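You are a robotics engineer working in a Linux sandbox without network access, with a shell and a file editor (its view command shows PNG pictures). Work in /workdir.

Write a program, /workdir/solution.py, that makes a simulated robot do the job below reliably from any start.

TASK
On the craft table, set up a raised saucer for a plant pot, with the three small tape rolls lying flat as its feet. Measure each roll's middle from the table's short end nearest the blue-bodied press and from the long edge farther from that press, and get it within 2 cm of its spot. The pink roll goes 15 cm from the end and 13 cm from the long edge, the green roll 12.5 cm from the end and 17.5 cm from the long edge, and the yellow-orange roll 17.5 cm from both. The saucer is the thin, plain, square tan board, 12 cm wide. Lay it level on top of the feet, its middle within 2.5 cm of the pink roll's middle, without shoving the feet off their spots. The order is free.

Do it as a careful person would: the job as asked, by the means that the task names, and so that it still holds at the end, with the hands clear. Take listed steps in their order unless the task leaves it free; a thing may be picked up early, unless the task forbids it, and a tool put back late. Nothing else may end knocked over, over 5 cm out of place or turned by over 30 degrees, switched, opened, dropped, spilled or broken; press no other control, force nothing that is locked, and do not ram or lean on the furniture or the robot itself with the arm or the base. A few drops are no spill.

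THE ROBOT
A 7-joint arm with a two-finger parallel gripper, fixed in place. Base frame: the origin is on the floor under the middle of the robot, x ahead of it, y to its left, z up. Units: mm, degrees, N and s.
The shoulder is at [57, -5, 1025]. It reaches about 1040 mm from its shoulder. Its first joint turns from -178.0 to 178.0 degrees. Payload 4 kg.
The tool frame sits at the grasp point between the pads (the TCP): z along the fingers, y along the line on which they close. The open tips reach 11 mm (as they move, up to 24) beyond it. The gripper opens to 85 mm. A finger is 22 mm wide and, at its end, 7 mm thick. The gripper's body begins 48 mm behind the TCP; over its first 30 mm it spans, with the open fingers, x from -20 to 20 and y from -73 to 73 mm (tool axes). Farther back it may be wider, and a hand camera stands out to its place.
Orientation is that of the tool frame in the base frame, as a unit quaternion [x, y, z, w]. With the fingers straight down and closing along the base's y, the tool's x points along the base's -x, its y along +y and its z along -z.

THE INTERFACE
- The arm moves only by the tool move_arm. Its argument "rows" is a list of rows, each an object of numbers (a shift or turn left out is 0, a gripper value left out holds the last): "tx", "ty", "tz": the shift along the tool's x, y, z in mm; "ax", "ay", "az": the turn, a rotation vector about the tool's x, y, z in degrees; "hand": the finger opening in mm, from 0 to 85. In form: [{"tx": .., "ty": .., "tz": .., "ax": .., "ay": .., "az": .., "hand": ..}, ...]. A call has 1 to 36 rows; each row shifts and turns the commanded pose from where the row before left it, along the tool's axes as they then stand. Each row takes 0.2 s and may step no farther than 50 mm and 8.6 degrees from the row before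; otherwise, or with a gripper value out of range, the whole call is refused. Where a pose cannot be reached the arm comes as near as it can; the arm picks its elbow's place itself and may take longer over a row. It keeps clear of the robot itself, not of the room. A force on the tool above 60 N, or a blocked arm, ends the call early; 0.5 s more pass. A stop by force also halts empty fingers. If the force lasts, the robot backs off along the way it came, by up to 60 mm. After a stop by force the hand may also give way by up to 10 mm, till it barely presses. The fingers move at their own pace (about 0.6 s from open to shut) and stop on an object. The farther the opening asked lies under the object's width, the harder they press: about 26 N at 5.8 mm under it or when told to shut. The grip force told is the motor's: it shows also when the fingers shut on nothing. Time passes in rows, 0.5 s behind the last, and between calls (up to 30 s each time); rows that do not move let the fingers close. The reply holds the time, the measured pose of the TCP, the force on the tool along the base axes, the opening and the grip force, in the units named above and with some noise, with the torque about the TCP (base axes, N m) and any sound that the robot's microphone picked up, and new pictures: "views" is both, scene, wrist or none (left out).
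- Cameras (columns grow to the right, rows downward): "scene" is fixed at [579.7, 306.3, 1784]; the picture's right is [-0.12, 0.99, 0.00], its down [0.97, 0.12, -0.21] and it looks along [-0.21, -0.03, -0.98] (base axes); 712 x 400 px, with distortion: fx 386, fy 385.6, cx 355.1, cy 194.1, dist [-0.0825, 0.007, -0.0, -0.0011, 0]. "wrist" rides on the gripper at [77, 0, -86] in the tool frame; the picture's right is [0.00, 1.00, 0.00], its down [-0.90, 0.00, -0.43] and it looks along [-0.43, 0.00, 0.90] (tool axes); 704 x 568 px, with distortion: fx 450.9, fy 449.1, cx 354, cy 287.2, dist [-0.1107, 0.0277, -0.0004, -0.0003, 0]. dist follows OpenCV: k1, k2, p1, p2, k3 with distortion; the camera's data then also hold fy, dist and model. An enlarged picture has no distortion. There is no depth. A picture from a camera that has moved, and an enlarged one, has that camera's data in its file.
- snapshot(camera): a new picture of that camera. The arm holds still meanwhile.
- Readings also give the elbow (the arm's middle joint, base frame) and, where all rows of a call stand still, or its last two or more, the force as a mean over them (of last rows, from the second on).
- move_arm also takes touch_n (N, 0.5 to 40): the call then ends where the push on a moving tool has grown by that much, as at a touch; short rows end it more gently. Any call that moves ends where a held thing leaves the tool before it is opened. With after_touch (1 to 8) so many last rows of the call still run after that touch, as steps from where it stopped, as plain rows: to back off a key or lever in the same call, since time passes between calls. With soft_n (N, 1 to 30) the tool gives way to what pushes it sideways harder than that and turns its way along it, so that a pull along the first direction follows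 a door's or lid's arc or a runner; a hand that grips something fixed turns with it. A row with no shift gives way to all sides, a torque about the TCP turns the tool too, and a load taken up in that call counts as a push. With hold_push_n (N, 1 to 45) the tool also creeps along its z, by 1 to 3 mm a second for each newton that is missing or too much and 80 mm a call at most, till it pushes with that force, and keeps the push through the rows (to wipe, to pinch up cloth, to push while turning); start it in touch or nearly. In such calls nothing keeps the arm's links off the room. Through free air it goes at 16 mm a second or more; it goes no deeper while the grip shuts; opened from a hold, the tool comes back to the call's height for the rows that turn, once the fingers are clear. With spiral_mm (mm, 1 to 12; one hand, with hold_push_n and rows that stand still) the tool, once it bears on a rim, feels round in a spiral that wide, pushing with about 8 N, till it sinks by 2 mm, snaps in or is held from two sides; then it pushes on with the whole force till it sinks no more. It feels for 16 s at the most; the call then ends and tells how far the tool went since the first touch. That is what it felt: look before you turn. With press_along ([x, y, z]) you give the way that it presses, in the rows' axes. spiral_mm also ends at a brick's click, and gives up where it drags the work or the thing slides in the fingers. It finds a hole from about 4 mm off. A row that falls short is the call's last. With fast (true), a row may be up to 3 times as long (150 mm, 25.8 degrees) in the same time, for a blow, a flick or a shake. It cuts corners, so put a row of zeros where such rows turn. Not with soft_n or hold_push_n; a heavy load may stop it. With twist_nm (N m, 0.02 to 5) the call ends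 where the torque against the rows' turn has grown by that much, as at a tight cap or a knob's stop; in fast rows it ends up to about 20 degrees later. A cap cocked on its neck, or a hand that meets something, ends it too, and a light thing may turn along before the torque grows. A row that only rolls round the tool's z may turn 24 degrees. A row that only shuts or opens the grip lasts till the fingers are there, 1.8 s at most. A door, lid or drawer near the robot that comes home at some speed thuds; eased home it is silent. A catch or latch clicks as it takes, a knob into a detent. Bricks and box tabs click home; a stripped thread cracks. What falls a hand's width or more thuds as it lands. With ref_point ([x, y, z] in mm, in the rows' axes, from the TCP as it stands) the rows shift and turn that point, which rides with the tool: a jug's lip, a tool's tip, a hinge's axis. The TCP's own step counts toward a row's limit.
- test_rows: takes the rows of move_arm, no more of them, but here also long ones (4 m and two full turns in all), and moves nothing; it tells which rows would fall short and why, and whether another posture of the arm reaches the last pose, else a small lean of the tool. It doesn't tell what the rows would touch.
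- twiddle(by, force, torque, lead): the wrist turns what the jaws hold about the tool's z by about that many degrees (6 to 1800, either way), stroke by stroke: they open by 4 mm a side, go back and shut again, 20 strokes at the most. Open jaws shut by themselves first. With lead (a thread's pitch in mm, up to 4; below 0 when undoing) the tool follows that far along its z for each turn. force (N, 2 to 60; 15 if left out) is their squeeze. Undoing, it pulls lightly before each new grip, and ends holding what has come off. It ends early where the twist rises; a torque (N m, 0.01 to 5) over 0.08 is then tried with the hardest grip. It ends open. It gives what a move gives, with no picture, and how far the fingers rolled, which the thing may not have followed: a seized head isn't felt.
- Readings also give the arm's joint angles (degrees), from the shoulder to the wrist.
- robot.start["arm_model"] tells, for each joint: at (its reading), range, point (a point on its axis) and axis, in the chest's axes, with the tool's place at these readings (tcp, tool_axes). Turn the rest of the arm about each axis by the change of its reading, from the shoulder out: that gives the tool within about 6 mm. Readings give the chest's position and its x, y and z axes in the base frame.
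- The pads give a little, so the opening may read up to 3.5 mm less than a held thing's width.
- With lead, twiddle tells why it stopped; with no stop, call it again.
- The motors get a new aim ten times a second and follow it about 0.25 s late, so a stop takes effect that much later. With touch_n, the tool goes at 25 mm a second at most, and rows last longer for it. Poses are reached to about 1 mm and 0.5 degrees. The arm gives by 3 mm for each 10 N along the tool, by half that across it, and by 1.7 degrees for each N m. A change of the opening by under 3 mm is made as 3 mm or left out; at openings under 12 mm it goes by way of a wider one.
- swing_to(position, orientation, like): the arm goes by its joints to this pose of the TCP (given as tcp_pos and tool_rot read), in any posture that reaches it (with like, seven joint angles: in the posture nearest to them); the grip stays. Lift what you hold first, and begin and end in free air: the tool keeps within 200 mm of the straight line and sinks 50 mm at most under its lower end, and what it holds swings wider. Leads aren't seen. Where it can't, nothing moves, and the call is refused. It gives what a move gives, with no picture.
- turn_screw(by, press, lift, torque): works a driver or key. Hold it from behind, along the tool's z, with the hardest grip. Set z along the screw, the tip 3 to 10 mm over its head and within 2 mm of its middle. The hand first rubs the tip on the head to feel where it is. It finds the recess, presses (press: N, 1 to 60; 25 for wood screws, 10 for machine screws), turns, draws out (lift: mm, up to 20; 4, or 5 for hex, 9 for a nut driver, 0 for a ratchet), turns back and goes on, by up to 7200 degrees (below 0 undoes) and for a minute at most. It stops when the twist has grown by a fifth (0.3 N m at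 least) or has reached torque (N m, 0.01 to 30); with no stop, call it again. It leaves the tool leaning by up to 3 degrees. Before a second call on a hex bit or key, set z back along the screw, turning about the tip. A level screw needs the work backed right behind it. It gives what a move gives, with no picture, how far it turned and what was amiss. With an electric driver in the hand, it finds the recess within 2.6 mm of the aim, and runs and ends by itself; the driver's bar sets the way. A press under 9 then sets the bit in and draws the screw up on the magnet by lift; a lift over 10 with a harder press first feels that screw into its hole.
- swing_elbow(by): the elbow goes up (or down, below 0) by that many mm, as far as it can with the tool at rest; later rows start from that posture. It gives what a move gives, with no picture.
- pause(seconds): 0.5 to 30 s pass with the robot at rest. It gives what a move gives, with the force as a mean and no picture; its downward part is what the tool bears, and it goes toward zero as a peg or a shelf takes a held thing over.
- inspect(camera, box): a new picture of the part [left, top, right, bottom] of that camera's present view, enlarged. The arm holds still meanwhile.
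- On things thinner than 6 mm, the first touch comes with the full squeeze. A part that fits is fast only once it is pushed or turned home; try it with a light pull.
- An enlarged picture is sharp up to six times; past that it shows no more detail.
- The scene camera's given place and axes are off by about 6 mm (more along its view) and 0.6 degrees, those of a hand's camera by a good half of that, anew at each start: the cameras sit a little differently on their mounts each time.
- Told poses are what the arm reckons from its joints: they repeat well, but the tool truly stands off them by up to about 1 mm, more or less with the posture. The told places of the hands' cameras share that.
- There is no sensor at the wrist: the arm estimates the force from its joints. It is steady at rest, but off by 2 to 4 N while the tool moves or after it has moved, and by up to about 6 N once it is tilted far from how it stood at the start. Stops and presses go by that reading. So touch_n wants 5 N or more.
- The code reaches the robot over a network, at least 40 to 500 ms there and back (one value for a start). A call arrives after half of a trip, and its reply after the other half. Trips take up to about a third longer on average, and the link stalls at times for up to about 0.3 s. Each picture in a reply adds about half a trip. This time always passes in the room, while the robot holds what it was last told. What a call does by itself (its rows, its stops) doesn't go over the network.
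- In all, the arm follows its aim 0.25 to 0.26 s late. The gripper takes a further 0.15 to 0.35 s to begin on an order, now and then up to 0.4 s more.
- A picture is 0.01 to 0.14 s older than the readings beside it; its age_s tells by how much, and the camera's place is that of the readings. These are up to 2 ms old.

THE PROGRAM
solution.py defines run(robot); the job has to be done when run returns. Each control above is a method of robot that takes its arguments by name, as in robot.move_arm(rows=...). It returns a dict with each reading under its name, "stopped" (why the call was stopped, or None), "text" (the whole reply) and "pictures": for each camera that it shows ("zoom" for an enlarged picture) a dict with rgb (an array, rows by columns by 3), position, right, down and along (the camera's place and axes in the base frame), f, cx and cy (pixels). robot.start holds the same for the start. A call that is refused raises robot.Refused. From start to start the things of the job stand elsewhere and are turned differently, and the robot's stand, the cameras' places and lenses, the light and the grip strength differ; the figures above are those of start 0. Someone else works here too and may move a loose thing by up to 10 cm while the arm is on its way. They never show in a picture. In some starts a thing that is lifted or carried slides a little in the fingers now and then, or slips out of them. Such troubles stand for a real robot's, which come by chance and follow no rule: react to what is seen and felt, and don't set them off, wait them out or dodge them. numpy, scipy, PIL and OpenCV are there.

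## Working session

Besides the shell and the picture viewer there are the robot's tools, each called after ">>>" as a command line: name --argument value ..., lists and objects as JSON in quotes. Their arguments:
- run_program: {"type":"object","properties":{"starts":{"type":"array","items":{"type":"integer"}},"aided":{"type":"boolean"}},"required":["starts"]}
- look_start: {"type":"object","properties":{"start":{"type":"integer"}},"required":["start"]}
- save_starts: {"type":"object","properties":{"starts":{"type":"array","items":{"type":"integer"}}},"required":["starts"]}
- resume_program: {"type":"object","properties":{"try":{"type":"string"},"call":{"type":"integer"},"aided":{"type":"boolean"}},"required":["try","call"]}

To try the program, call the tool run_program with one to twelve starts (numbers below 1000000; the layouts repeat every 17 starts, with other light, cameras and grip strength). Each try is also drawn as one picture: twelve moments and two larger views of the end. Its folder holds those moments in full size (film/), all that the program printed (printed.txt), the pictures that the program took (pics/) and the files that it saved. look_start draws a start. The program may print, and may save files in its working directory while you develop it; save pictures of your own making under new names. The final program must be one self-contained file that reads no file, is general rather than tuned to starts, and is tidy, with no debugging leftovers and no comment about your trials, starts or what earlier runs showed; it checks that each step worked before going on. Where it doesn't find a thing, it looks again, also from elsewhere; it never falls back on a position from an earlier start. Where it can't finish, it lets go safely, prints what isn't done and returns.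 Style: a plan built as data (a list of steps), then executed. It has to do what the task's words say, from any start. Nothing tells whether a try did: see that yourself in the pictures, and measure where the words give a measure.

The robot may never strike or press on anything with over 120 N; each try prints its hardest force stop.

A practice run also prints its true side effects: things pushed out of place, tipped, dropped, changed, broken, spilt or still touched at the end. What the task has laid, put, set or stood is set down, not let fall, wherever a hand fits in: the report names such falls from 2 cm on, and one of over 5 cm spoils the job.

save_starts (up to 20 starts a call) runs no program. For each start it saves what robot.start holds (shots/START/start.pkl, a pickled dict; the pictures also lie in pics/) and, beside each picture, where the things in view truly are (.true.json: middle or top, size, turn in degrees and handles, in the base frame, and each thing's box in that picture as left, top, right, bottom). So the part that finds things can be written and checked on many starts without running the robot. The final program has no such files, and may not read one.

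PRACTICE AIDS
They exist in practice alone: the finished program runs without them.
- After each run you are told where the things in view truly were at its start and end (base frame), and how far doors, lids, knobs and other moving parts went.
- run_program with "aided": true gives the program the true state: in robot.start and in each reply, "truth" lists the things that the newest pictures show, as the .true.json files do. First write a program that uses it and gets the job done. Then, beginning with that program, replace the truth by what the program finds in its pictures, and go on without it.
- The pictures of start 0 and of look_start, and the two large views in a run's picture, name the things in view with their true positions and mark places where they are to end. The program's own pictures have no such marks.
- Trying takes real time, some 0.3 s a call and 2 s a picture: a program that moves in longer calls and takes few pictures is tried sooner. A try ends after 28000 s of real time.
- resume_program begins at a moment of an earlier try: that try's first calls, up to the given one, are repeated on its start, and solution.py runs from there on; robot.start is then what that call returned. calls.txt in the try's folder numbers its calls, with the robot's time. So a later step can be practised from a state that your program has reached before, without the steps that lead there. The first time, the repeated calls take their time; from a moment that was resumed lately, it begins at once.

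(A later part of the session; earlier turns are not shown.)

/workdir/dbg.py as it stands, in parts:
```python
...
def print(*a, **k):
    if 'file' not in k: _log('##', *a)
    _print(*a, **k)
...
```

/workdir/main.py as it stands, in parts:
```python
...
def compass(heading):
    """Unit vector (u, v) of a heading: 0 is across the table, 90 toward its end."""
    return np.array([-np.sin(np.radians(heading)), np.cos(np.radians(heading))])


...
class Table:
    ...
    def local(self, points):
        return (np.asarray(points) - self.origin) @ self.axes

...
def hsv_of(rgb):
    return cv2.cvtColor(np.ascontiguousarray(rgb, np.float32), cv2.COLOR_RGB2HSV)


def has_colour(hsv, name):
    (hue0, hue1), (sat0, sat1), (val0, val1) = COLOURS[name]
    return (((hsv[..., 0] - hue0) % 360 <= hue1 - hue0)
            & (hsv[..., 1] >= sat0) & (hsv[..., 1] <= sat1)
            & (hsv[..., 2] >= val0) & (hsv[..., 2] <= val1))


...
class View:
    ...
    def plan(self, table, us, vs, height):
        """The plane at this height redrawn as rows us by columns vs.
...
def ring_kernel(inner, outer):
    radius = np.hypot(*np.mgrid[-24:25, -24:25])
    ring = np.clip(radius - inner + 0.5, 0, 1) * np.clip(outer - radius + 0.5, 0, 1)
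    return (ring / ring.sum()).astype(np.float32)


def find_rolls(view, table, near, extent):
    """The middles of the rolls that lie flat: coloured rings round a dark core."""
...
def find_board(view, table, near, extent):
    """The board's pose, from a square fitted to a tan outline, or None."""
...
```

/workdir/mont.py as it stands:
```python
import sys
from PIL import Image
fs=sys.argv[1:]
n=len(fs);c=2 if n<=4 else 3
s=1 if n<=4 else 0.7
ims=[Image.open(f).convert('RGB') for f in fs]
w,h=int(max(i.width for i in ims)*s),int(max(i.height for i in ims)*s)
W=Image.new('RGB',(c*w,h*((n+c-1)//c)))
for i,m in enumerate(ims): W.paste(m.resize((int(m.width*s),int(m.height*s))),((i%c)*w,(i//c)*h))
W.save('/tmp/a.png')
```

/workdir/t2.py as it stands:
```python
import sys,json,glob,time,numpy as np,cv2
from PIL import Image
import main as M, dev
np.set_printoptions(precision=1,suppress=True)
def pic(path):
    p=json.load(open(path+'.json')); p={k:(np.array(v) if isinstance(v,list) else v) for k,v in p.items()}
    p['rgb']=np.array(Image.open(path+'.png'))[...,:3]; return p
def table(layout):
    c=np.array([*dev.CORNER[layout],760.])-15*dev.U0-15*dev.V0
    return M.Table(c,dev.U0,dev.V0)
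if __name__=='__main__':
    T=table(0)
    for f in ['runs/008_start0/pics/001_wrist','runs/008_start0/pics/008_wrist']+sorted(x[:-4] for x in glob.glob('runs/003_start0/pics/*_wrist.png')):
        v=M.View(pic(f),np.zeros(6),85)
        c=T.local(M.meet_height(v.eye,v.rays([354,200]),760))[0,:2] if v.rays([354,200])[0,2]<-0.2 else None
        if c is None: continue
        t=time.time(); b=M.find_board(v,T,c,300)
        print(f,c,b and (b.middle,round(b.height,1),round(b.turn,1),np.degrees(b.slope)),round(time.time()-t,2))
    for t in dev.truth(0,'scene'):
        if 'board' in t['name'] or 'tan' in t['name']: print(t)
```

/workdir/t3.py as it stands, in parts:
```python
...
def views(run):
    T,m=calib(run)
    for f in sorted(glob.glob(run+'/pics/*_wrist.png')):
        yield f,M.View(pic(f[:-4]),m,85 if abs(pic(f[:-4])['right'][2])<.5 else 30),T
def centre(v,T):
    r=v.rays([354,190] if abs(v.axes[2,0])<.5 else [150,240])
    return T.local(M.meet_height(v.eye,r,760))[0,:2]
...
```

>>> run_program --starts '[8,9,10,11,12,13,14,15,16,3]'

```text
start 8: the program ran to its end; ended at 194 s after 101 calls; force stops 0; side effects: none; picture: runs/011_start8/film.png
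truly, at the start (base frame, mm): roll of washi tape middle [510.0, 263.0, 767.0], turned -46.0 degrees; craft table top [976.0, 163.0, 760.0], turned -45.0 degrees; roll of washi tape middle [404.0, 357.0, 767.0], turned 45.0 degrees; roll of washi tape middle [441.0, 181.0, 767.0], turned -129.0 degrees; spine board middle [714.0, 164.0, 761.0], turned 136.0 degrees
truly, at the end (base frame, mm): craft table top [976.0, 163.0, 760.0], turned -45.0 degrees; roll of washi tape middle [270.0, 517.0, 767.0], turned 45.0 degrees; roll of washi tape middle [305.0, 482.0, 767.0], turned -82.0 degrees; spine board middle [260.0, 473.0, 776.0], turned -173.0 degrees; pocket journal middle [424.0, 665.0, 767.0], turned -41.0 degrees; pocket journal middle [509.0, 566.0, 767.0], turned -48.0 degrees; pocket journal middle [608.0, 481.0, 767.0], turned -43.0 degrees
truly, parts that move: craft spray bottle trigger turns from 0 (shut) to 20 (open) degrees: -0 at the start, -0 to -0 on the way, -0 at the end
measure the table
find the board
set the green foot
set the yellow foot
set the pink foot
slide the board over the edge
lay the board on the feet
The saucer lies level on its three feet.
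corner [ 57.1 481.3 759.7] feet {'green': [125.0, 176.0], 'yellow': [174.0, 176.0], 'pink': [150.0, 131.0]} board (array([149.6, 137.7]), np.float64(17.7), array([-0.4,  0.1]))

start 9: the program ran to its end; ended at 200 s after 123 calls; force stops 0; side effects: none; picture: runs/011_start9/film.png
truly, at the start (base frame, mm): roll of washi tape middle [786.0, 205.0, 767.0], turned 46.0 degrees; roll of washi tape middle [531.0, 299.0, 767.0], turned 135.0 degrees; roll of washi tape middle [643.0, 408.0, 767.0], turned -134.0 degrees; spine board middle [635.0, 143.0, 761.0], turned -111.0 degrees; pocket journal middle [580.0, 637.0, 767.0], turned -48.0 degrees; pocket journal middle [679.0, 552.0, 767.0], turned -43.0 degrees; pulp coaster middle [756.0, 403.0, 761.0], turned -45.0 degrees; pocket journal middle [495.0, 736.0, 767.0], turned -41.0 degrees
truly, at the end (base frame, mm): roll of washi tape middle [375.0, 552.0, 767.0], turned -85.0 degrees; spine board middle [327.0, 550.0, 776.0], turned -82.0 degrees; pocket journal middle [580.0, 637.0, 767.0], turned -48.0 degrees; pocket journal middle [495.0, 736.0, 767.0], turned -41.0 degrees; pocket journal middle [679.0, 552.0, 767.0], turned -43.0 degrees
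truly, parts that move: craft spray bottle trigger turns from 0 (shut) to 20 (open) degrees: -0 at the start, -0 to -0 on the way, -0 at the end; foil press die slides from 0 (shut) to 34 (open) mm: -0 at the start, -0 to -0 on the way, -0 at the end
measure the table
find the board
set the green foot
set the yellow foot
  setback: the yellow roll is no longer under the hand
set the yellow foot
set the pink foot
  setback: stopped in row 22: the held thing left the tool; the commanded pose is now the measured one
set the pink foot
slide the board over the edge
lay the board on the feet
The saucer lies level on its three feet.
corner [127.7 551.  759.8] feet {'green': [125.0, 177.0], 'yellow': [174.0, 175.0], 'pink': [150.0, 131.0]} board (array([141. , 139.8]), np.float64(15.9), array([ 0.3, -0.4]))

start 10: the program ran to its end; ended at 184 s after 101 calls; force stops 0; side effects: none; picture: runs/011_start10/film.png
truly, at the start (base frame, mm): roll of washi tape middle [617.0, 201.0, 767.0], turned 41.0 degrees; craft table top [976.0, 163.0, 760.0], turned -45.0 degrees; roll of washi tape middle [463.0, 308.0, 767.0], turned -43.0 degrees; roll of washi tape middle [302.0, 377.0, 767.0], turned -135.0 degrees; spine board middle [600.0, 15.0, 761.0], turned 25.0 degrees; pocket journal middle [509.0, 566.0, 767.0], turned -48.0 degrees; pocket journal middle [424.0, 665.0, 767.0], turned -41.0 degrees; pocket journal middle [608.0, 481.0, 767.0], turned -43.0 degrees
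truly, at the end (base frame, mm): craft table top [976.0, 163.0, 760.0], turned -45.0 degrees; roll of washi tape middle [269.0, 518.0, 767.0], turned -44.0 degrees; roll of washi tape middle [303.0, 482.0, 767.0], turned -95.0 degrees; spine board middle [259.0, 474.0, 776.0], turned 97.0 degrees; pocket journal middle [424.0, 665.0, 767.0], turned -41.0 degrees; pocket journal middle [509.0, 566.0, 767.0], turned -48.0 degrees; pocket journal middle [608.0, 481.0, 767.0], turned -43.0 degrees
measure the table
find the board
set the green foot
set the yellow foot
set the pink foot
slide the board over the edge
  setback: stopped in row 6: the held thing left the tool; the commanded pose is now the measured one
find the board
lay the board on the feet
The saucer lies level on its three feet.
corner [ 57.3 481.9 759.5] feet {'green': [124.0, 177.0], 'yellow': [174.0, 175.0], 'pink': [149.0, 131.0]} board (array([147.8, 138.5]), np.float64(18.1), array([-0.3,  0.3]))

start 11: the program ran to its end; ended at 197 s after 101 calls; force stops 0; side effects: none; picture: runs/011_start11/film.png
truly, at the start (base frame, mm): roll of washi tape middle [609.0, 301.0, 767.0], turned 49.0 degrees; craft table top [940.0, 269.0, 760.0], turned -45.0 degrees; roll of washi tape middle [436.0, 465.0, 767.0], turned -43.0 degrees; roll of washi tape middle [389.0, 552.0, 767.0], turned 131.0 degrees; spine board middle [516.0, 197.0, 761.0], turned 159.0 degrees; pocket journal middle [473.0, 672.0, 767.0], turned -48.0 degrees
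truly, at the end (base frame, mm): craft table top [940.0, 269.0, 760.0], turned -45.0 degrees; roll of washi tape middle [235.0, 624.0, 767.0], turned -43.0 degrees; roll of washi tape middle [270.0, 588.0, 767.0], turned 176.0 degrees; spine board middle [223.0, 575.0, 776.0], turned -173.0 degrees; pocket journal middle [473.0, 672.0, 767.0], turned -48.0 degrees; pocket journal middle [389.0, 771.0, 767.0], turned -41.0 degrees; pocket journal middle [573.0, 587.0, 767.0], turned -43.0 degrees
measure the table
find the board
set the green foot
set the yellow foot
set the pink foot
slide the board over the edge
lay the board on the feet
The saucer lies level on its three feet.
corner [ 22.  585.2 759.5] feet {'green': [125.0, 177.0], 'yellow': [175.0, 177.0], 'pink': [151.0, 131.0]} board (array([150.1, 134. ]), np.float64(17.6), array([-0. , -0.1]))

start 12: the program ran to its end; ended at 207 s after 119 calls; force stops 0; side effects: none; picture: runs/011_start12/film.png
truly, at the start (base frame, mm): roll of washi tape middle [530.0, 248.0, 767.0], turned -45.0 degrees; craft table top [976.0, 234.0, 760.0], turned -45.0 degrees; roll of washi tape middle [431.0, 429.0, 767.0], turned 38.0 degrees; roll of washi tape middle [244.0, 391.0, 767.0], turned 50.0 degrees; spine board middle [727.0, 37.0, 761.0], turned 42.0 degrees; pocket journal middle [509.0, 637.0, 767.0], turned -48.0 degrees; pocket journal middle [424.0, 736.0, 767.0], turned -41.0 degrees; pocket journal middle [608.0, 552.0, 767.0], turned -43.0 degrees; pulp coaster middle [686.0, 403.0, 761.0], turned -45.0 degrees
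truly, at the end (base frame, mm): craft table top [976.0, 234.0, 760.0], turned -45.0 degrees; roll of washi tape middle [267.0, 590.0, 767.0], turned 36.0 degrees; roll of washi tape middle [304.0, 553.0, 767.0], turned 128.0 degrees; spine board middle [259.0, 544.0, 776.0], turned 97.0 degrees; pocket journal middle [509.0, 637.0, 767.0], turned -48.0 degrees; pocket journal middle [424.0, 736.0, 767.0], turned -41.0 degrees; pocket journal middle [608.0, 552.0, 767.0], turned -43.0 degrees
measure the table
find the board
set the green foot
  setback: the green roll is no longer under the hand
set the green foot
set the yellow foot
  setback: the held thing is gone
set the yellow foot
set the pink foot
slide the board over the edge
lay the board on the feet
The saucer lies level on its three feet.
corner [ 56.1 550.8 759.6] feet {'green': [123.0, 176.0], 'yellow': [173.0, 176.0], 'pink': [150.0, 131.0]} board (array([147.9, 137.7]), np.float64(18.0), array([-0.1, -0.2]))

start 13: the program ran to its end; ended at 199 s after 101 calls; force stops 0; side effects: none; picture: runs/011_start13/film.png
truly, at the start (base frame, mm): roll of washi tape middle [658.0, 205.0, 767.0], turned -43.0 degrees; craft table top [940.0, 269.0, 760.0], turned -45.0 degrees; roll of washi tape middle [459.0, 389.0, 767.0], turned -45.0 degrees; roll of washi tape middle [408.0, 463.0, 767.0], turned 50.0 degrees; spine board middle [749.0, 112.0, 761.0], turned 36.0 degrees
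truly, at the end (base frame, mm): craft table top [940.0, 269.0, 760.0], turned -45.0 degrees; roll of washi tape middle [236.0, 623.0, 767.0], turned -44.0 degrees; roll of washi tape middle [270.0, 588.0, 767.0], turned 106.0 degrees; spine board middle [225.0, 579.0, 776.0], turned 97.0 degrees; pocket journal middle [473.0, 672.0, 767.0], turned -48.0 degrees; pocket journal middle [389.0, 771.0, 767.0], turned -41.0 degrees; pocket journal middle [573.0, 587.0, 767.0], turned -43.0 degrees
truly, parts that move: wax melter tap lever turns from 0 (shut) to 22 (open) degrees: -0 at the start, -0 to -0 on the way, -0 at the end
measure the table
find the board
set the green foot
set the yellow foot
set the pink foot
slide the board over the edge
lay the board on the feet
The saucer lies level on its three feet.
corner [ 23.  586.6 759.8] feet {'green': [126.0, 177.0], 'yellow': [175.0, 177.0], 'pink': [150.0, 130.0]} board (array([149.2, 138.1]), np.float64(17.1), array([ 0.1, -0.1]))

start 14: the program ran to its end; ended at 168 s after 100 calls; force stops 0; side effects: none; picture: runs/011_start14/film.png
truly, at the start (base frame, mm): roll of washi tape middle [416.0, 340.0, 767.0], turned 44.0 degrees; craft table top [976.0, 304.0, 760.0], turned -45.0 degrees; roll of washi tape middle [561.0, 281.0, 767.0], turned -44.0 degrees; roll of washi tape middle [514.0, 562.0, 767.0], turned -45.0 degrees; spine board middle [807.0, 121.0, 761.0], turned -127.0 degrees
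truly, at the end (base frame, mm): craft table top [976.0, 304.0, 760.0], turned -45.0 degrees; roll of washi tape middle [270.0, 659.0, 767.0], turned -44.0 degrees; roll of washi tape middle [304.0, 622.0, 767.0], turned 11.0 degrees; spine board middle [259.0, 614.0, 776.0], turned -83.0 degrees; pocket journal middle [509.0, 707.0, 767.0], turned -48.0 degrees; pocket journal middle [424.0, 806.0, 767.0], turned -41.0 degrees; pocket journal middle [608.0, 622.0, 767.0], turned -43.0 degrees
truly, parts that move: foil press die slides from 0 (shut) to 34 (open) mm: -0 at the start, -0 to -0 on the way, -0 at the end; wax melter tap lever turns from 0 (shut) to 22 (open) degrees: -0 at the start, -0 to -0 on the way, -0 at the end
measure the table
find the board
set the green foot
set the yellow foot
set the pink foot
slide the board over the edge
lay the board on the feet
The saucer lies level on its three feet.
corner [ 56.5 622.4 759.7] feet {'green': [125.0, 176.0], 'yellow': [175.0, 175.0], 'pink': [150.0, 131.0]} board (array([148.7, 137. ]), np.float64(17.0), array([ 0.5, -0.5]))

start 15: the program ran to its end; ended at 198 s after 137 calls; force stops 0; side effects: none; picture: runs/011_start15/film.png
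truly, at the start (base frame, mm): roll of washi tape middle [428.0, 275.0, 767.0], turned -134.0 degrees; craft table top [1011.0, 198.0, 760.0], turned -45.0 degrees; roll of washi tape middle [537.0, 415.0, 767.0], turned 137.0 degrees; roll of washi tape middle [491.0, 200.0, 767.0], turned 38.0 degrees; spine board middle [674.0, 21.0, 761.0], turned 13.0 degrees
truly, at the end (base frame, mm): roll of washi tape middle [290.0, 504.0, 767.0], turned -140.0 degrees; craft table top [1011.0, 198.0, 760.0], turned -45.0 degrees; roll of washi tape middle [303.0, 553.0, 767.0], turned 142.0 degrees; roll of washi tape middle [341.0, 517.0, 767.0], turned 87.0 degrees; spine board middle [677.0, 19.0, 761.0], turned 12.0 degrees; invitation box middle [870.0, 262.0, 766.0], turned -46.0 degrees; invitation box middle [979.0, 131.0, 766.0], turned -48.0 degrees; pulp coaster middle [721.0, 368.0, 761.0], turned -45.0 degrees; glue stick middle [1082.0, -7.0, 808.0], turned -45.0 degrees; craft sponge middle [926.0, 375.0, 776.0]; pulp coaster middle [813.0, 446.0, 761.0], turned -49.0 degrees
measure the table
find the board
set the green foot
  setback: stopped in row 1: the held thing left the tool; the commanded pose is now the measured one
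set the yellow foot
set the pink foot
slide the board over the edge
  setback: the board is no longer under the hand
find the board
slide the board over the edge
  setback: the board is no longer under the hand
find the board
slide the board over the edge
  setback: the board is no longer under the hand
find the board
slide the board over the edge
  setback: the board is no longer under the hand
find the board
slide the board over the edge
  setback: the board is no longer under the hand
find the board
slide the board over the edge
  setback: the board is no longer under the hand
find the board
slide the board over the edge
  setback: the board is no longer under the hand
find the board
slide the board over the edge
  setback: the board is no longer under the hand
Not done: find the board; clear the spots; slide the board over the edge; lay the board on the feet
corner [ 94.1 517.9 761. ] feet {'green': [123.5, 175.0], 'yellow': [176.5, 176.0], 'pink': [149.5, 131.0]} board None

start 16: the program ran to its end; ended at 190 s after 108 calls; force stops 0; side effects: none; picture: runs/011_start16/film.png
truly, at the start (base frame, mm): roll of washi tape middle [586.0, 221.0, 767.0], turned 43.0 degrees; craft table top [1011.0, 198.0, 760.0], turned -45.0 degrees; roll of washi tape middle [451.0, 386.0, 767.0], turned -128.0 degrees; roll of washi tape middle [305.0, 422.0, 767.0], turned -140.0 degrees; spine board middle [725.0, 31.0, 761.0], turned 50.0 degrees; pulp coaster middle [721.0, 368.0, 761.0], turned -45.0 degrees; pocket journal middle [643.0, 516.0, 767.0], turned -43.0 degrees; pocket journal middle [544.0, 601.0, 767.0], turned -48.0 degrees
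truly, at the end (base frame, mm): craft table top [1011.0, 198.0, 760.0], turned -45.0 degrees; roll of washi tape middle [305.0, 551.0, 767.0], turned -130.0 degrees; roll of washi tape middle [342.0, 516.0, 767.0], turned -85.0 degrees; spine board middle [295.0, 506.0, 776.0], turned 96.0 degrees; pocket journal middle [544.0, 601.0, 767.0], turned -48.0 degrees; pocket journal middle [460.0, 700.0, 767.0], turned -41.0 degrees; pocket journal middle [643.0, 516.0, 767.0], turned -43.0 degrees
measure the table
find the board
set the green foot
set the yellow foot
set the pink foot
  setback: the pink roll is no longer under the hand
set the pink foot
slide the board over the edge
lay the board on the feet
The saucer lies level on its three feet.
corner [ 93.7 516.5 759.4] feet {'green': [126.0, 175.0], 'yellow': [176.0, 176.0], 'pink': [151.0, 131.0]} board (array([150.5, 135.4]), np.float64(17.1), array([-0.3,  0.1]))

start 3: the program ran to its end; ended at 175 s after 101 calls; force stops 0; side effects: none; picture: runs/011_start3/film.png
truly, at the start (base frame, mm): roll of washi tape middle [530.0, 248.0, 767.0], turned -45.0 degrees; craft table top [976.0, 234.0, 760.0], turned -45.0 degrees; roll of washi tape middle [645.0, 227.0, 767.0], turned 36.0 degrees; roll of washi tape middle [444.0, 406.0, 767.0], turned 49.0 degrees; spine board middle [689.0, 34.0, 761.0], turned 167.0 degrees
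truly, at the end (base frame, mm): craft table top [976.0, 234.0, 760.0], turned -45.0 degrees; roll of washi tape middle [270.0, 588.0, 767.0], turned 37.0 degrees; roll of washi tape middle [304.0, 553.0, 767.0], turned 89.0 degrees; spine board middle [261.0, 543.0, 776.0], turned -174.0 degrees; pocket journal middle [509.0, 637.0, 767.0], turned -48.0 degrees; pocket journal middle [424.0, 736.0, 767.0], turned -41.0 degrees; pocket journal middle [608.0, 552.0, 767.0], turned -43.0 degrees
measure the table
find the board
set the green foot
set the yellow foot
set the pink foot
slide the board over the edge
lay the board on the feet
The saucer lies level on its three feet.
corner [ 56.9 551.2 759. ] feet {'green': [125.0, 176.0], 'yellow': [174.0, 176.0], 'pink': [149.0, 132.0]} board (array([150.6, 137.9]), np.float64(17.6), array([-0.2,  0. ]))
```

```bash
cd /workdir && L(){ sed 's/np.float64//g' | cut -c1-190; }; echo S15; grep -A16 "## set the green" runs/011_start15/log.txt | L;  grep -A16 -m1 "## slide" runs/011_start15/log.txt | L; echo S10; grep -A16 -m1 "## slide" runs/011_start10/log.txt | L; echo S12; grep -B10 -A6 "is gone" runs/011_start12/log.txt | L; echo S9;  grep -A26 "## lay" runs/011_start9/log.txt | L; ls runs/011_start15/pics/*.png | tr '\n' ' ' | sed 's/runs.011_start15.pics.//g'
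```

```text
S15
## set the green foot
  mv t 50.6 [381.2 171.5 191.7] w 85.1 F [ 0.9  0.  -0.1] [62, 29, 32, 93, -22, 46, 18] n=10 err=0.9  
  look [388.1 244.4] 300.0 {'green': [387.1, 243.4], 'pink': [409.1, 66.4]} 
  mv t 52.6 [386.7 243.6  80.9] w 60.5 F [2.5 0.3 0.7] [50, 55, 22, 58, -20, 70, 39] n=5 err=0.4  
  mv t 53.7 [386.6 242.9  46.2] w 60.5 F [ 1.9 -0.3  0.8] [50, 58, 22, 60, -20, 65, 39] n=2 err=0.7  
  mv t 55.5 [387.6 242.2  24.2] w 60.5 F [ 1.4 -0.5  2.3] [50, 59, 21, 61, -20, 63, 40] n=5 err=1.2 ['touch_n'] 
  mv t 57.0 [387.2 242.1  25.4] w 41.6 F [ 0.1 -0.5  1.5] [50, 59, 21, 61, -20, 63, 40] n=2 err=1.3  
  mv t 57.9 [387.6 241.8  45.5] w 41.6 F [ 1.4 -0.1 -0.1] [50, 58, 21, 60, -19, 66, 39] n=1 err=0.8  
  mv t 61.0 [124.7 174.   45.7] w 40.0 F [0.6 0.3 1.4] [77, 54, 22, 69, -20, 61, 16] n=12 err=1.0  
  mv t 61.6 [124.3 173.9  45. ] w 28.3 F [-0.1  1.2  1.6] [77, 54, 22, 69, -21, 60, 16] n=6 err=20.2 ['touch_n'] stopped in row 1: the held thing left the tool; the commanded pose is 
  mv t 63.0 [124.3 174.   44.8] w 52.4 F [0.4 1.4 2.2] [77, 54, 22, 69, -21, 60, 16] n=2 err=0.2  
##   setback: stopped in row 1: the held thing left the tool; the commanded pose is now the measured one
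  mv t 64.2 [124.5 174.4 110.7] w 52.4 F [-0.2 -1.   0. ] [77, 49, 23, 65, -18, 68, 14] n=3 err=0.8  
## set the yellow foot
  mv t 67.8 [499.4  47.4 204.5] w 85.1 F [ 2.2 -1.7  0.8] [51, 28, 39, 91, -19, 68, 18] n=11 err=0.8  
  look [505.1  58.4] 300.0 {'yellow': [507.1, 57.4], 'pink': [410.1, 66.4]} 
  mv t 69.8 [506.8  56.9  80.6] w 60.5 F [ 0.4 -1.6  1.1] [42, 37, 26, 98, -20, 49, 53] n=5 err=0.6  
## slide the board over the edge
  mv t 110.4 [718.1  10.6 195.8] w 85.1 F [ 1.1  0.5 -0.2] [32, 32, 48, 92, -32, 53, 27] n=14 err=2.0  
  look [762.8  59.7] 300.0 {'board': [762.8, 59.9]} ((2.1), (-32.4), array([ 0.3, -0.2]))
  mv t 112.2 [774.4  79.   93.1] w 60.5 F [-0.5  1.5  1.3] [17, 58, 38, 57, -32, 75, 28] n=4 err=1.2  
  mv t 113.4 [774.4  78.4  41.6] w 60.5 F [0.1 0.9 1.8] [18, 61, 39, 60, -36, 69, 31] n=3 err=0.5  
  mv t 116.4 [774.6  78.7  22.8] w 60.5 F [ 0.7 -0.7  2. ] [18, 62, 38, 61, -36, 67, 31] n=13 err=10.7 ['touch_n'] stopped in row 12: the force on the tool changed by as much as was ask
##   setback: the board is no longer under the hand
  mv t 118.2 [774.4  79.1 109.8] w 60.5 F [ 1.9 -0.2 -0.1] [17, 56, 39, 56, -33, 77, 28] n=4 err=0.4  
## find the board
  mv t 119.8 [716.4  12.3 194.4] w 85.1 F [ 0.8 -1.4  2. ] [32, 32, 47, 93, -32, 52, 27] n=4 err=1.0  
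  look [762.8  59.9] 300.0 {'board': [763.2, 59.8]} ((1.5), (-32.5), array([ 0.3, -0. ]))
## slide the board over the edge
  mv t 121.0 [717.9  12.2 194.1] w 85.1 F [-0.4 -0.6  1.9] [32, 32, 47, 92, -32, 53, 27] n=1 err=0.7  
  look [763.2  59.8] 300.0 {'board': [763.2, 59.7]} ((1.7), (-32.5), array([ 0.3, -0.2]))
  mv t 123.0 [774.8  78.   91.4] w 60.5 F [ 1.  -0.3  0.6] [18, 58, 40, 56, -34, 76, 28] n=4 err=0.7  
  mv t 124.2 [774.6  78.7  42.7] w 60.5 F [ 0.7 -0.3  1. ] [17, 61, 38, 60, -35, 70, 30] n=3 err=0.9  
  mv t 127.2 [775.2  78.2  22.3] w 60.5 F [-0.2 -1.1  1.9] [17, 62, 37, 60, -35, 67, 30] n=13 err=10.2 ['touch_n'] stopped in row 12: the force on the tool changed by as much as was ask
S10
## slide the board over the edge
  mv t 113.9 [688.5  28.  204.6] w 85.3 F [-1.   0.5 -1.4] [24, 28, 35, 90, -19, 62, 17] n=14 err=2.8  
  look [714.3  54.8] 300.0 {'board': [714.4, 54.9]} ((2.3), (-20.4), array([ 1. , -0.6]))
  mv t 116.7 [722.   76.2  91.9] w 60.5 F [ 0.4  0.1 -0.7] [17, 46, 27, 78, -22, 61, 35] n=4 err=0.7  
  mv t 118.0 [722.2  75.   42.2] w 60.5 F [ 0.5 -0.4 -0.2] [16, 50, 25, 80, -23, 55, 36] n=3 err=0.6  
  mv t 121.2 [722.7  75.3  22. ] w 60.5 F [ 1.6 -1.2  0.1] [16, 52, 24, 81, -24, 52, 36] n=13 err=9.9 ['touch_n'] stopped in row 12: the force on the tool changed by as much as was ask
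  mv t 123.6 [710.6  99.1  23.1] w 55.4 F [-3.3 -3.6 10.9] [17, 52, 22, 79, -22, 53, 39] n=4 err=2.4 ['hold_push_n'] 
  mv t 125.8 [707.5  51.5  22.9] w 60.8 F [-0.7 -0.2 -1.6] [12, 48, 18, 88, -18, 47, 54] n=6 err=2.7 ['hold_push_n'] stopped in row 6: the held thing left the tool; the commanded pose is 
##   setback: stopped in row 6: the held thing left the tool; the commanded pose is now the measured one
  mv t 128.1 [707.6  52.  109.1] w 60.8 F [ 0.9 -0.8 -1.3] [13, 40, 19, 84, -15, 58, 52] n=4 err=1.0  
## find the board
  mv t 130.0 [684.4  11.5 205.1] w 85.3 F [ 0.7 -1.  -1. ] [22, 28, 34, 89, -17, 65, 15] n=6 err=0.7  
  look [700.8  28.4] 300.0 {'board': [706.3, 31.2]} ((2.3), (-3.2), array([ 1.1, -0.4]))
## lay the board on the feet
  mv t 134.7 [162.2 124.3 202.8] w 85.3 F [ 0.4 -1.4 -1. ] [72, 25, 9, 90, -5, 59, 5] n=14 err=3.7  
  look [150. 160.] 300.0 {'green': [124.0, 177.0], 'yellow': [174.0, 175.0], 'pink': [149.0, 131.0]} 
  mv t 139.5 [686.4  15.6 205.6] w 85.3 F [ 1.  -0.5 -0.3] [22, 28, 33, 89, -17, 64, 15] n=14 err=3.0  
S12
## set the yellow foot
  mv t 76.1 [252.1   7.8 207.2] w 85.3 F [1.7 0.2 1.1] [61, 19, -5, 98, 2, 62, 0] n=4 err=1.7  
  look [246.4  18.6] 300.0 {'yellow': [245.4, 18.6]} 
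  mv t 78.0 [245.1  18.2  80.7] w 60.3 F [ 1.8  0.3 -0.3] [66, 32, 1, 106, -1, 42, -19] n=4 err=0.5  
  mv t 79.1 [245.1  18.7  45.5] w 60.3 F [0.9 0.3 0. ] [66, 35, 1, 108, -1, 36, -18] n=2 err=0.5  
  mv t 81.2 [245.4  17.5  25.3] w 60.3 F [ 1.1  0.1 -0.5] [66, 38, 1, 109, -1, 33, -18] n=5 err=0.4 ['touch_n'] 
  mv t 82.8 [245.3  17.6  25.6] w 41.6 F [ 1.   0.1 -0.2] [66, 38, 1, 109, -1, 33, -18] n=2 err=0.4  
  mv t 83.8 [245.7  17.8  45.5] w 41.6 F [ 1.2 -0.3  0.1] [65, 36, 1, 108, -1, 37, -18] n=1 err=0.6  
  mv t 85.7 [205.3 150.   45.7] w 37.2 F [0.9 0.1 1.4] [61, 49, -6, 78, 6, 54, 4] n=6 err=0.4  
  mv t 87.6 [205.4 149.8  45.9] w 52.5 F [0.9 0.  1.6] [61, 49, -6, 78, 6, 54, 4] n=2 err=0.4  
##   setback: the held thing is gone
  mv t 89.1 [205.3 150.1 110.5] w 52.5 F [ 1.  -0.5  0.9] [60, 44, -7, 74, 6, 62, 4] n=3 err=0.6  
## set the yellow foot
  mv t 90.5 [221.9 105.3 201. ] w 85.3 F [ 1.2 -1.   0.6] [59, 26, -7, 90, 4, 54, -2] n=3 err=0.2  
  look [205.3 150. ] 300.0 {'green': [123.3, 176.0], 'yellow': [206.3, 146.0]} 
  mv t 92.5 [206.1 147.1  80.6] w 60.3 F [1.1 0.3 1.2] [62, 46, -3, 77, 3, 57, -5] n=4 err=1.1  
  mv t 93.7 [206.2 144.9  46. ] w 60.3 F [0.7 0.7 0.7] [62, 48, -3, 79, 3, 53, -6] n=2 err=1.2  
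S9
## lay the board on the feet
  mv t 153.2 [174.9  94.4 191.6] w 85.0 F [0.5 0.6 0.1] [68, 27, 9, 91, -7, 46, 6] n=13 err=2.9  
  look [150. 160.] 300.0 {'green': [125.0, 177.0], 'yellow': [174.0, 175.0], 'pink': [150.0, 131.0]} 
  mv t 156.8 [674.4 -15.2 198. ] w 85.0 F [ 1.  -0.1  1.4] [24, 28, 28, 90, -18, 54, 16] n=13 err=1.3  
  look [706.4  30.1] 300.0 {'board': [706.7, 29.9]} ((0.0), (1.1), array([ 0.1, -0.2]))
  swing t 164.4 [708.9 -77.7 122. ] w 85.0 F [-0.1  2.9  0.5] [-35, 54, 2, 119, -96, 75, -97]  
  mv t 166.2 [708.9 -77.7 122.1] w 29.9 F [-0.2  2.9  0.6] [-35, 54, 2, 119, -96, 75, -97] n=2 err=0.1  
  mv t 168.3 [708.6 -77.4   1.8] w 30.2 F [-0.9  3.7  3.5] [-40, 84, -3, 104, -95, 88, -82] n=6 err=0.3  
  mv t 169.9 [707.2 -31.6   2.3] w 29.9 F [-2.3  1.   0.9] [-36, 84, -6, 103, -100, 85, -82] n=5 err=1.1  
  mv t 171.5 [707.2 -31.7   2.3] w 2.9 F [-2.2  0.9  0.9] [-36, 84, -6, 103, -100, 85, -82] n=2 err=0.1  
  mv t 172.3 [708.7 -32.6   9.4] w 2.9 F [-0.2  2.2  0.2] [-36, 83, -6, 104, -100, 84, -83] n=1 err=0.8  
  mv t 173.6 [707.3  -8.1  58.5] w 2.9 F [-0.8  0.8  1.5] [-30, 64, -5, 113, -106, 70, -91] n=3 err=0.7  
  mv t 175.8 [650.1  88.5  57.9] w 2.9 F [-0.4  2.5 -0.7] [-17, 70, -4, 79, -75, 77, -122] n=7 err=0.4  
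  mv t 181.0 [194.9  99.6  58.5] w 2.9 F [1.9 2.1 0.6] [14, 67, -22, 118, -111, 57, -79] n=23 err=1.2  
  mv t 182.2 [196.5 100.4  48.8] w 2.9 F [1.1 1.3 1.9] [14, 69, -22, 117, -111, 57, -78] n=3 err=1.0  
  mv t 183.5 [193.2 101.3  56.2] w 20.2 F [0.3 3.1 0.8] [14, 67, -23, 118, -112, 56, -79] n=1 err=1.0  
  mv t 186.5 [201.8  96.2  32.7] w 20.2 F [-0.3  1.4 -0.1] [22, 55, -20, 118, -115, 35, -91] n=12 err=0.9  
  mv t 187.5 [202.1  96.3  32.7] w 20.2 F [-0.2  1.3  0.1] [22, 55, -21, 118, -115, 35, -91] n=2 err=0.3  
  mv t 189.3 [229.9  74.2  32.8] w 20.2 F [1.2 2.9 0.5] [17, 54, -20, 121, -111, 37, -90] n=6 err=0.6  
  mv t 191.1 [229.9  74.9 159.9] w 20.2 F [ 1.8  3.6 -1. ] [12, 36, -26, 120, -89, 33, -123] n=6 err=0.7  
  swing t 198.1 [177.5  75.8 197.5] w 20.2 F [ 1.1 -0.8 -0.3] [61, 26, -2, 91, 1, 50, 0]  
  mv t 199.5 [175.5  75.9 197.6] w 85.3 F [ 2.  -0.1  0.7] [61, 27, -2, 90, 1, 50, -1] n=1 err=1.3  
  look [157.1 131.2] 300.0 {'board': [141.0, 139.8]} ((15.9), (-37.1), array([ 0.3, -0.4]))
## The saucer lies level on its three feet.
000_scene.png 000_wrist.png 001_wrist.png 005_wrist.png 007_wrist.png 011_wrist.png 013_wrist.png 016_wrist.png 018_wrist.png 020_wrist.png 023_wrist.png 030_wrist.png 033_wrist.png 036_wrist.png 047_wrist.png 051_wrist.png 064_wrist.png 066_wrist.png 069_wrist.png 082_wrist.png 084_wrist.png 089_wrist.png 093_wrist.png 095_wrist.png 100_wrist.png 103_wrist.png 105_wrist.png 110_wrist.png 114_wrist.png 116_wrist.png 120_wrist.png 124_wrist.png 126_wrist.png 131_wrist.png 134_wrist.png 136_wrist.png 141_wrist.png 144_wrist.png 146_wrist.png 151_wrist.png 154_wrist.png 156_wrist.png 161_wrist.png 
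```

```bash
cd /workdir && cat > t6.py <<'E'
from t3 import *
runs=sorted(glob.glob('runs/011_*'))
fs=[]
for run in runs:
    prev=None
    for f,v,T in views(run):
        if T.local(v.eye)[2]<118 and abs(v.axes[2,0])<.5 and T.local(v.eye)[0]>550 and prev:
            b=prev
            us, vs = (np.arange(c - 80, c + 80, 2.0) for c in b.middle)
            image, clear = v.plan(T, us, vs, b.height)
            off = np.stack(np.meshgrid(us, vs, indexing="ij"), -1) - b.middle
            out = np.maximum(*(np.abs(off @ M.compass(b.turn + a)) for a in (0, 90)))
            h=M.hsv_of(image); sel=clear&(out<54)
            print(f,round(M.has_colour(h,'board')[sel].mean(),3),np.percentile(h[sel],[2,50,98],axis=0).T.astype(float).round(2).tolist()); fs.append(f); break
        if abs(v.axes[2,0])<.5 and T.local(v.eye)[0]>550 and T.local(v.eye)[2]>200: prev=M.find_board(v,T,centre(v,T),210) or prev
os.system('python3 mont.py '+' '.join(fs[:9]))
E
python3 t6.py
```

```text
runs/011_start10/pics/092_wrist.png 0.941 [[31.9, 35.17, 36.3], [0.42, 0.47, 0.49], [0.31, 0.87, 0.94]]
runs/011_start11/pics/093_wrist.png 0.912 [[32.15, 34.58, 36.57], [0.4, 0.48, 0.51], [0.27, 0.83, 0.89]]
runs/011_start12/pics/113_wrist.png 0.912 [[32.6, 34.93, 35.96], [0.39, 0.47, 0.49], [0.29, 0.82, 0.9]]
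runs/011_start15/pics/089_wrist.png 0.737 [[32.04, 33.78, 35.4], [0.37, 0.48, 0.5], [0.23, 0.71, 0.84]]
runs/011_start16/pics/099_wrist.png 0.931 [[32.17, 34.33, 35.11], [0.42, 0.47, 0.49], [0.29, 0.86, 0.92]]
runs/011_start3/pics/091_wrist.png 0.92 [[33.25, 35.03, 36.1], [0.37, 0.46, 0.49], [0.27, 0.83, 0.89]]
runs/011_start8/pics/094_wrist.png 0.92 [[32.88, 35.34, 36.83], [0.42, 0.45, 0.47], [0.26, 0.79, 0.84]]
runs/011_start9/pics/116_wrist.png 0.907 [[33.56, 36.06, 36.97], [0.35, 0.46, 0.48], [0.28, 0.82, 0.94]]
```

View /tmp/a.png

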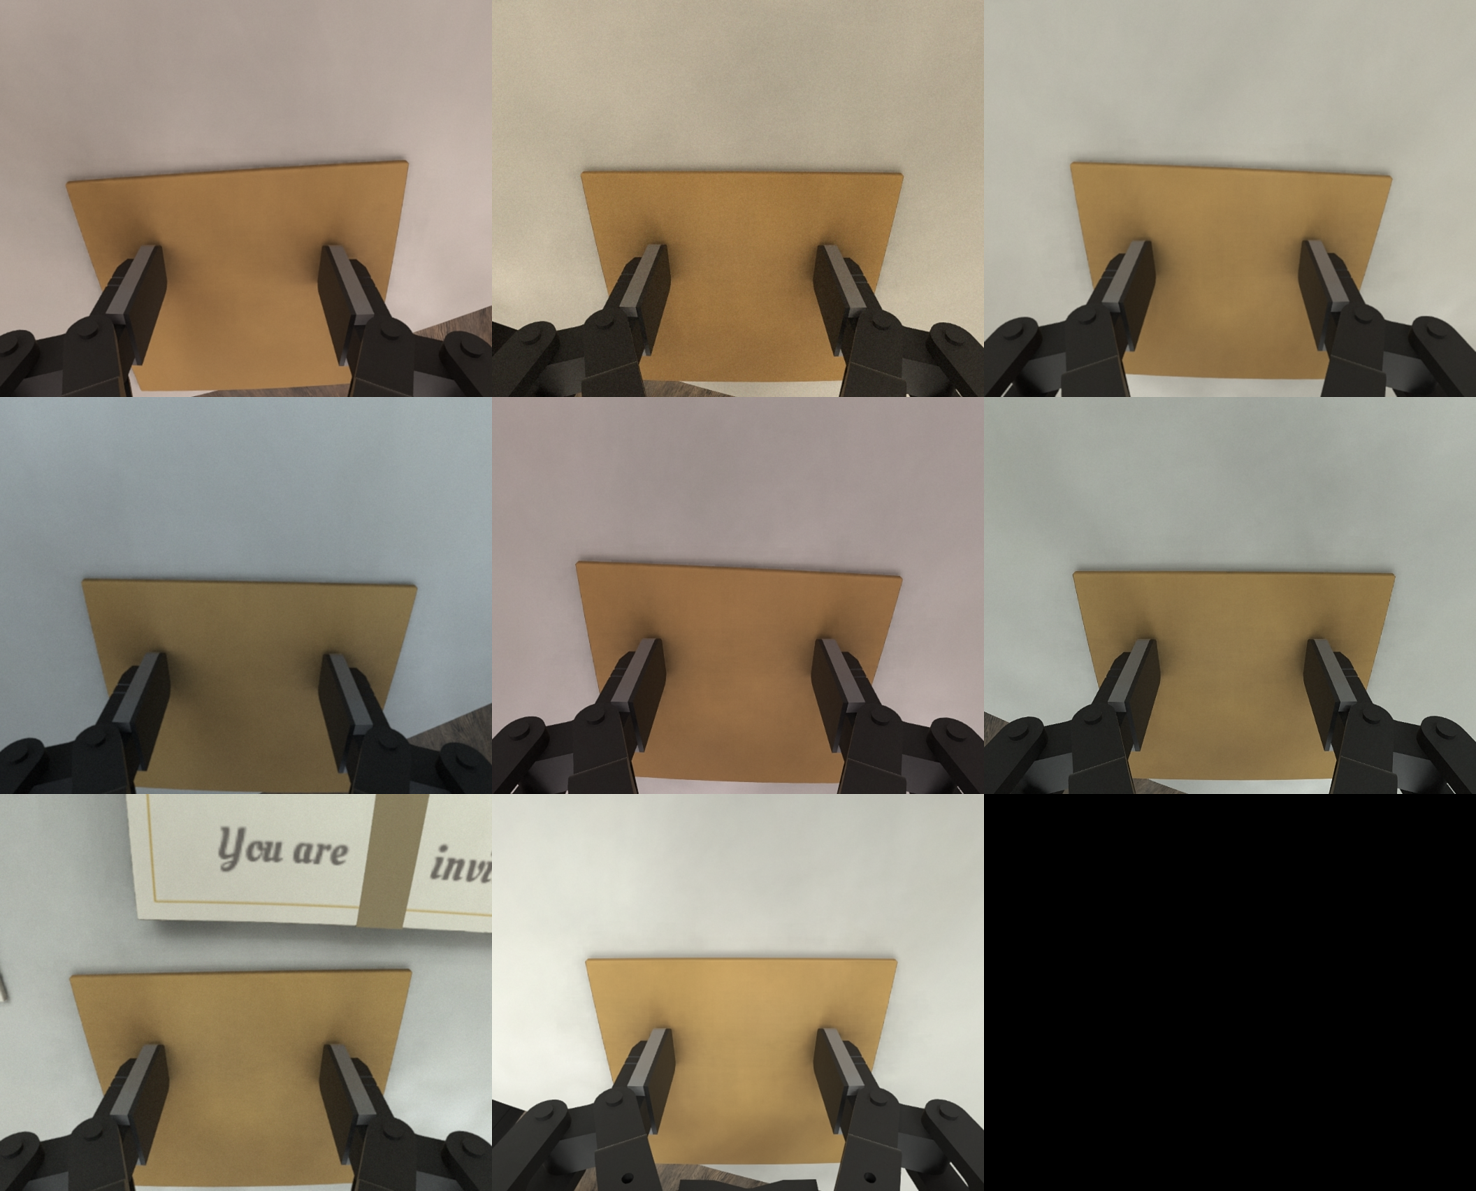

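```bash
cd /workdir && cat > t7.py <<'E'
from t3 import *
from multiprocessing import Pool
def do(run):
    B=[];F=[];R={k:[] for k in M.SPOTS}
    for f,v,T in views(run):
        e=T.local(v.eye)
        c=centre(v,T)
        if not np.all(np.abs(c)<1500): continue
        for k,p in M.find_rolls(v,T,c,210).items():
            im,cl=v.plan(T,np.arange(-24,25.)+p[0],np.arange(-24,25.)+p[1],15.)
            h=M.hsv_of(im); face=M.ring_kernel(15.5,19); core=M.ring_kernel(0,13.5)
            R[k].append(((M.has_colour(h,k)&cl).astype(float).ravel()@face.ravel(),(np.where(cl,h[...,2],1)*core).sum()/(h[...,2]*face).sum()))
        if e[2]<125: continue
        b=M.find_board(v,T,c,210)
        if not b: continue
        us, vs = (np.arange(c - 100, c + 100, 2.0) for c in b.middle)
        image, clear = v.plan(T, us, vs, b.height)
        off = np.stack(np.meshgrid(us, vs, indexing="ij"), -1) - b.middle
        out = np.maximum(*(np.abs(off @ M.compass(b.turn + a)) for a in (0, 90)))
        h=M.hsv_of(image); B.append(np.percentile(h[clear&(out<56)],[1,99],axis=0))
        fl=clear&(out>64)&(off[...,1]+b.middle[1]<-5)&(h[...,1]>.25)
        if fl.sum()>50: F.append(np.percentile(h[fl][:,2],99))
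    B=np.array(B,float)
    return f"{run[5:]:13} board lo {B[:,0].min(0).round(2).tolist()} hi {B[:,1].max(0).round(2).tolist()} floorV {max(F,default=0):.2f} "+' '.join(f'{k[0]} {min(x[0] for x in r):.2f}/{np.median([x[0] for x in r]):.2f} {max(x[1] for x in r):.2f}' for k,r in R.items() if r)
if __name__=='__main__':
    with Pool(2) as p:
        for o in p.map(do,sys.argv[1:]): print(o)
E
python3 t7.py runs/010_* runs/011_*; for r in runs/011_*; do echo $r $(grep "  corner" $r/log.txt | tail -2 | cut -c9-34); done
```

```text
010_start1    board lo [32.52, 0.44, 0.8] hi [37.97, 0.5, 0.93] floorV 0.55 g 0.97/0.98 0.41 y 1.00/1.00 0.41 p 0.76/1.00 0.49
010_start2    board lo [32.88, 0.45, 0.81] hi [37.19, 0.49, 0.91] floorV 0.56 g 0.93/0.99 0.46 y 1.00/1.00 0.40 p 0.71/1.00 0.62
010_start3    board lo [31.41, 0.13, 0.3] hi [38.1, 0.49, 0.93] floorV 0.51 g 0.98/1.00 0.45 y 1.00/1.00 0.42 p 0.82/1.00 0.41
010_start4    board lo [33.6, 0.26, 0.28] hi [38.33, 0.51, 0.95] floorV 0.54 g 0.99/0.99 0.44 y 1.00/1.00 0.42 p 0.77/1.00 0.44
010_start5    board lo [33.46, 0.33, 0.3] hi [37.57, 0.48, 0.92] floorV 0.44 g 0.98/0.99 0.41 y 1.00/1.00 0.41 p 0.99/1.00 0.41
010_start6    board lo [33.79, 0.39, 0.58] hi [37.42, 0.47, 0.93] floorV 0.42 g 0.99/1.00 0.46 y 1.00/1.00 0.44 p 1.00/1.00 0.42
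010_start7    board lo [34.37, 0.22, 0.3] hi [37.55, 0.49, 0.93] floorV 0.58 g 0.98/1.00 0.47 y 0.72/1.00 0.67 p 0.96/1.00 0.45
010_start8    board lo [33.35, 0.43, 0.78] hi [37.96, 0.49, 0.93] floorV 0.47 g 0.97/0.99 0.41 y 1.00/1.00 0.41 p 0.99/1.00 0.39
011_start10   board lo [34.24, 0.44, 0.78] hi [37.46, 0.49, 0.92] floorV 0.45 g 0.98/0.99 0.42 y 0.79/1.00 0.42 p 0.99/1.00 0.41
011_start11   board lo [33.01, 0.45, 0.82] hi [38.31, 0.5, 0.93] floorV 0.53 g 0.98/0.99 0.45 y 0.96/1.00 0.42 p 1.00/1.00 0.42
011_start12   board lo [33.56, 0.43, 0.81] hi [37.42, 0.49, 0.94] floorV 0.54 g 0.98/0.99 0.44 y 0.98/1.00 0.43 p 1.00/1.00 0.42
011_start13   board lo [33.54, 0.45, 0.8] hi [37.3, 0.49, 0.94] floorV 0.43 g 0.99/0.99 0.41 y 0.92/1.00 0.40 p 0.83/1.00 0.40
011_start14   board lo [33.61, 0.44, 0.8] hi [37.49, 0.48, 0.92] floorV 0.50 g 0.99/0.99 0.43 y 1.00/1.00 0.41 p 1.00/1.00 0.41
011_start15   board lo [34.61, 0.45, 0.81] hi [37.54, 0.49, 0.93] floorV 0.41 g 0.99/0.99 0.44 y 1.00/1.00 0.41 p 0.99/1.00 0.41
011_start16   board lo [32.36, 0.45, 0.79] hi [36.35, 0.5, 0.94] floorV 0.56 g 0.98/0.99 0.43 y 0.71/1.00 0.48 p 0.98/1.00 0.40
011_start3    board lo [33.35, 0.44, 0.8] hi [37.69, 0.49, 0.93] floorV 0.42 g 0.99/0.99 0.42 y 1.00/1.00 0.41 p 0.97/1.00 0.40
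011_start8    board lo [33.27, 0.43, 0.79] hi [37.9, 0.49, 0.93] floorV 0.46 g 0.99/0.99 0.43 y 1.00/1.00 0.41 p 1.00/1.00 0.40
011_start9    board lo [34.71, 0.43, 0.85] hi [37.13, 0.47, 0.95] floorV 0.50 g 0.98/0.99 0.46 y 0.73/1.00 0.46 p 1.00/1.00 0.45
runs/011_start10 [ 57.1 482. 759. ] 44.87 [ 57.3 481.9 759.5] 44.88
runs/011_start11 [ 22.3 585.1 760.2] 45.06 [ 22. 585.2 759.5] 45.06
runs/011_start12 [ 56.5 550.6 760.9] 44.97 [ 56.1 550.8 759.6] 44.97
runs/011_start13 [ 23. 586.6 759.7] 44.89 [ 23. 586.6 759.8] 44.89
runs/011_start14 [ 56.4 622.4 759.3] 44.94 [ 56.5 622.4 759.7] 44.94
runs/011_start15 [ 93.9 518.1 760.4] 44.88 [ 94.1 517.9 761. ] 44.88
runs/011_start16 [ 93.7 516.6 759.4] 44.93 [ 93.7 516.5 759.4] 44.94
runs/011_start3 [ 57.1 551.1 759.5] 45.05 [ 56.9 551.2 759. ] 45.05
runs/011_start8 [ 57. 481.5 759. ] 44.99 [ 57.1 481.3 759.7] 44.99
runs/011_start9 [128. 550.8 760.7] 44.91 [127.7 551. 759.8] 44.92
```

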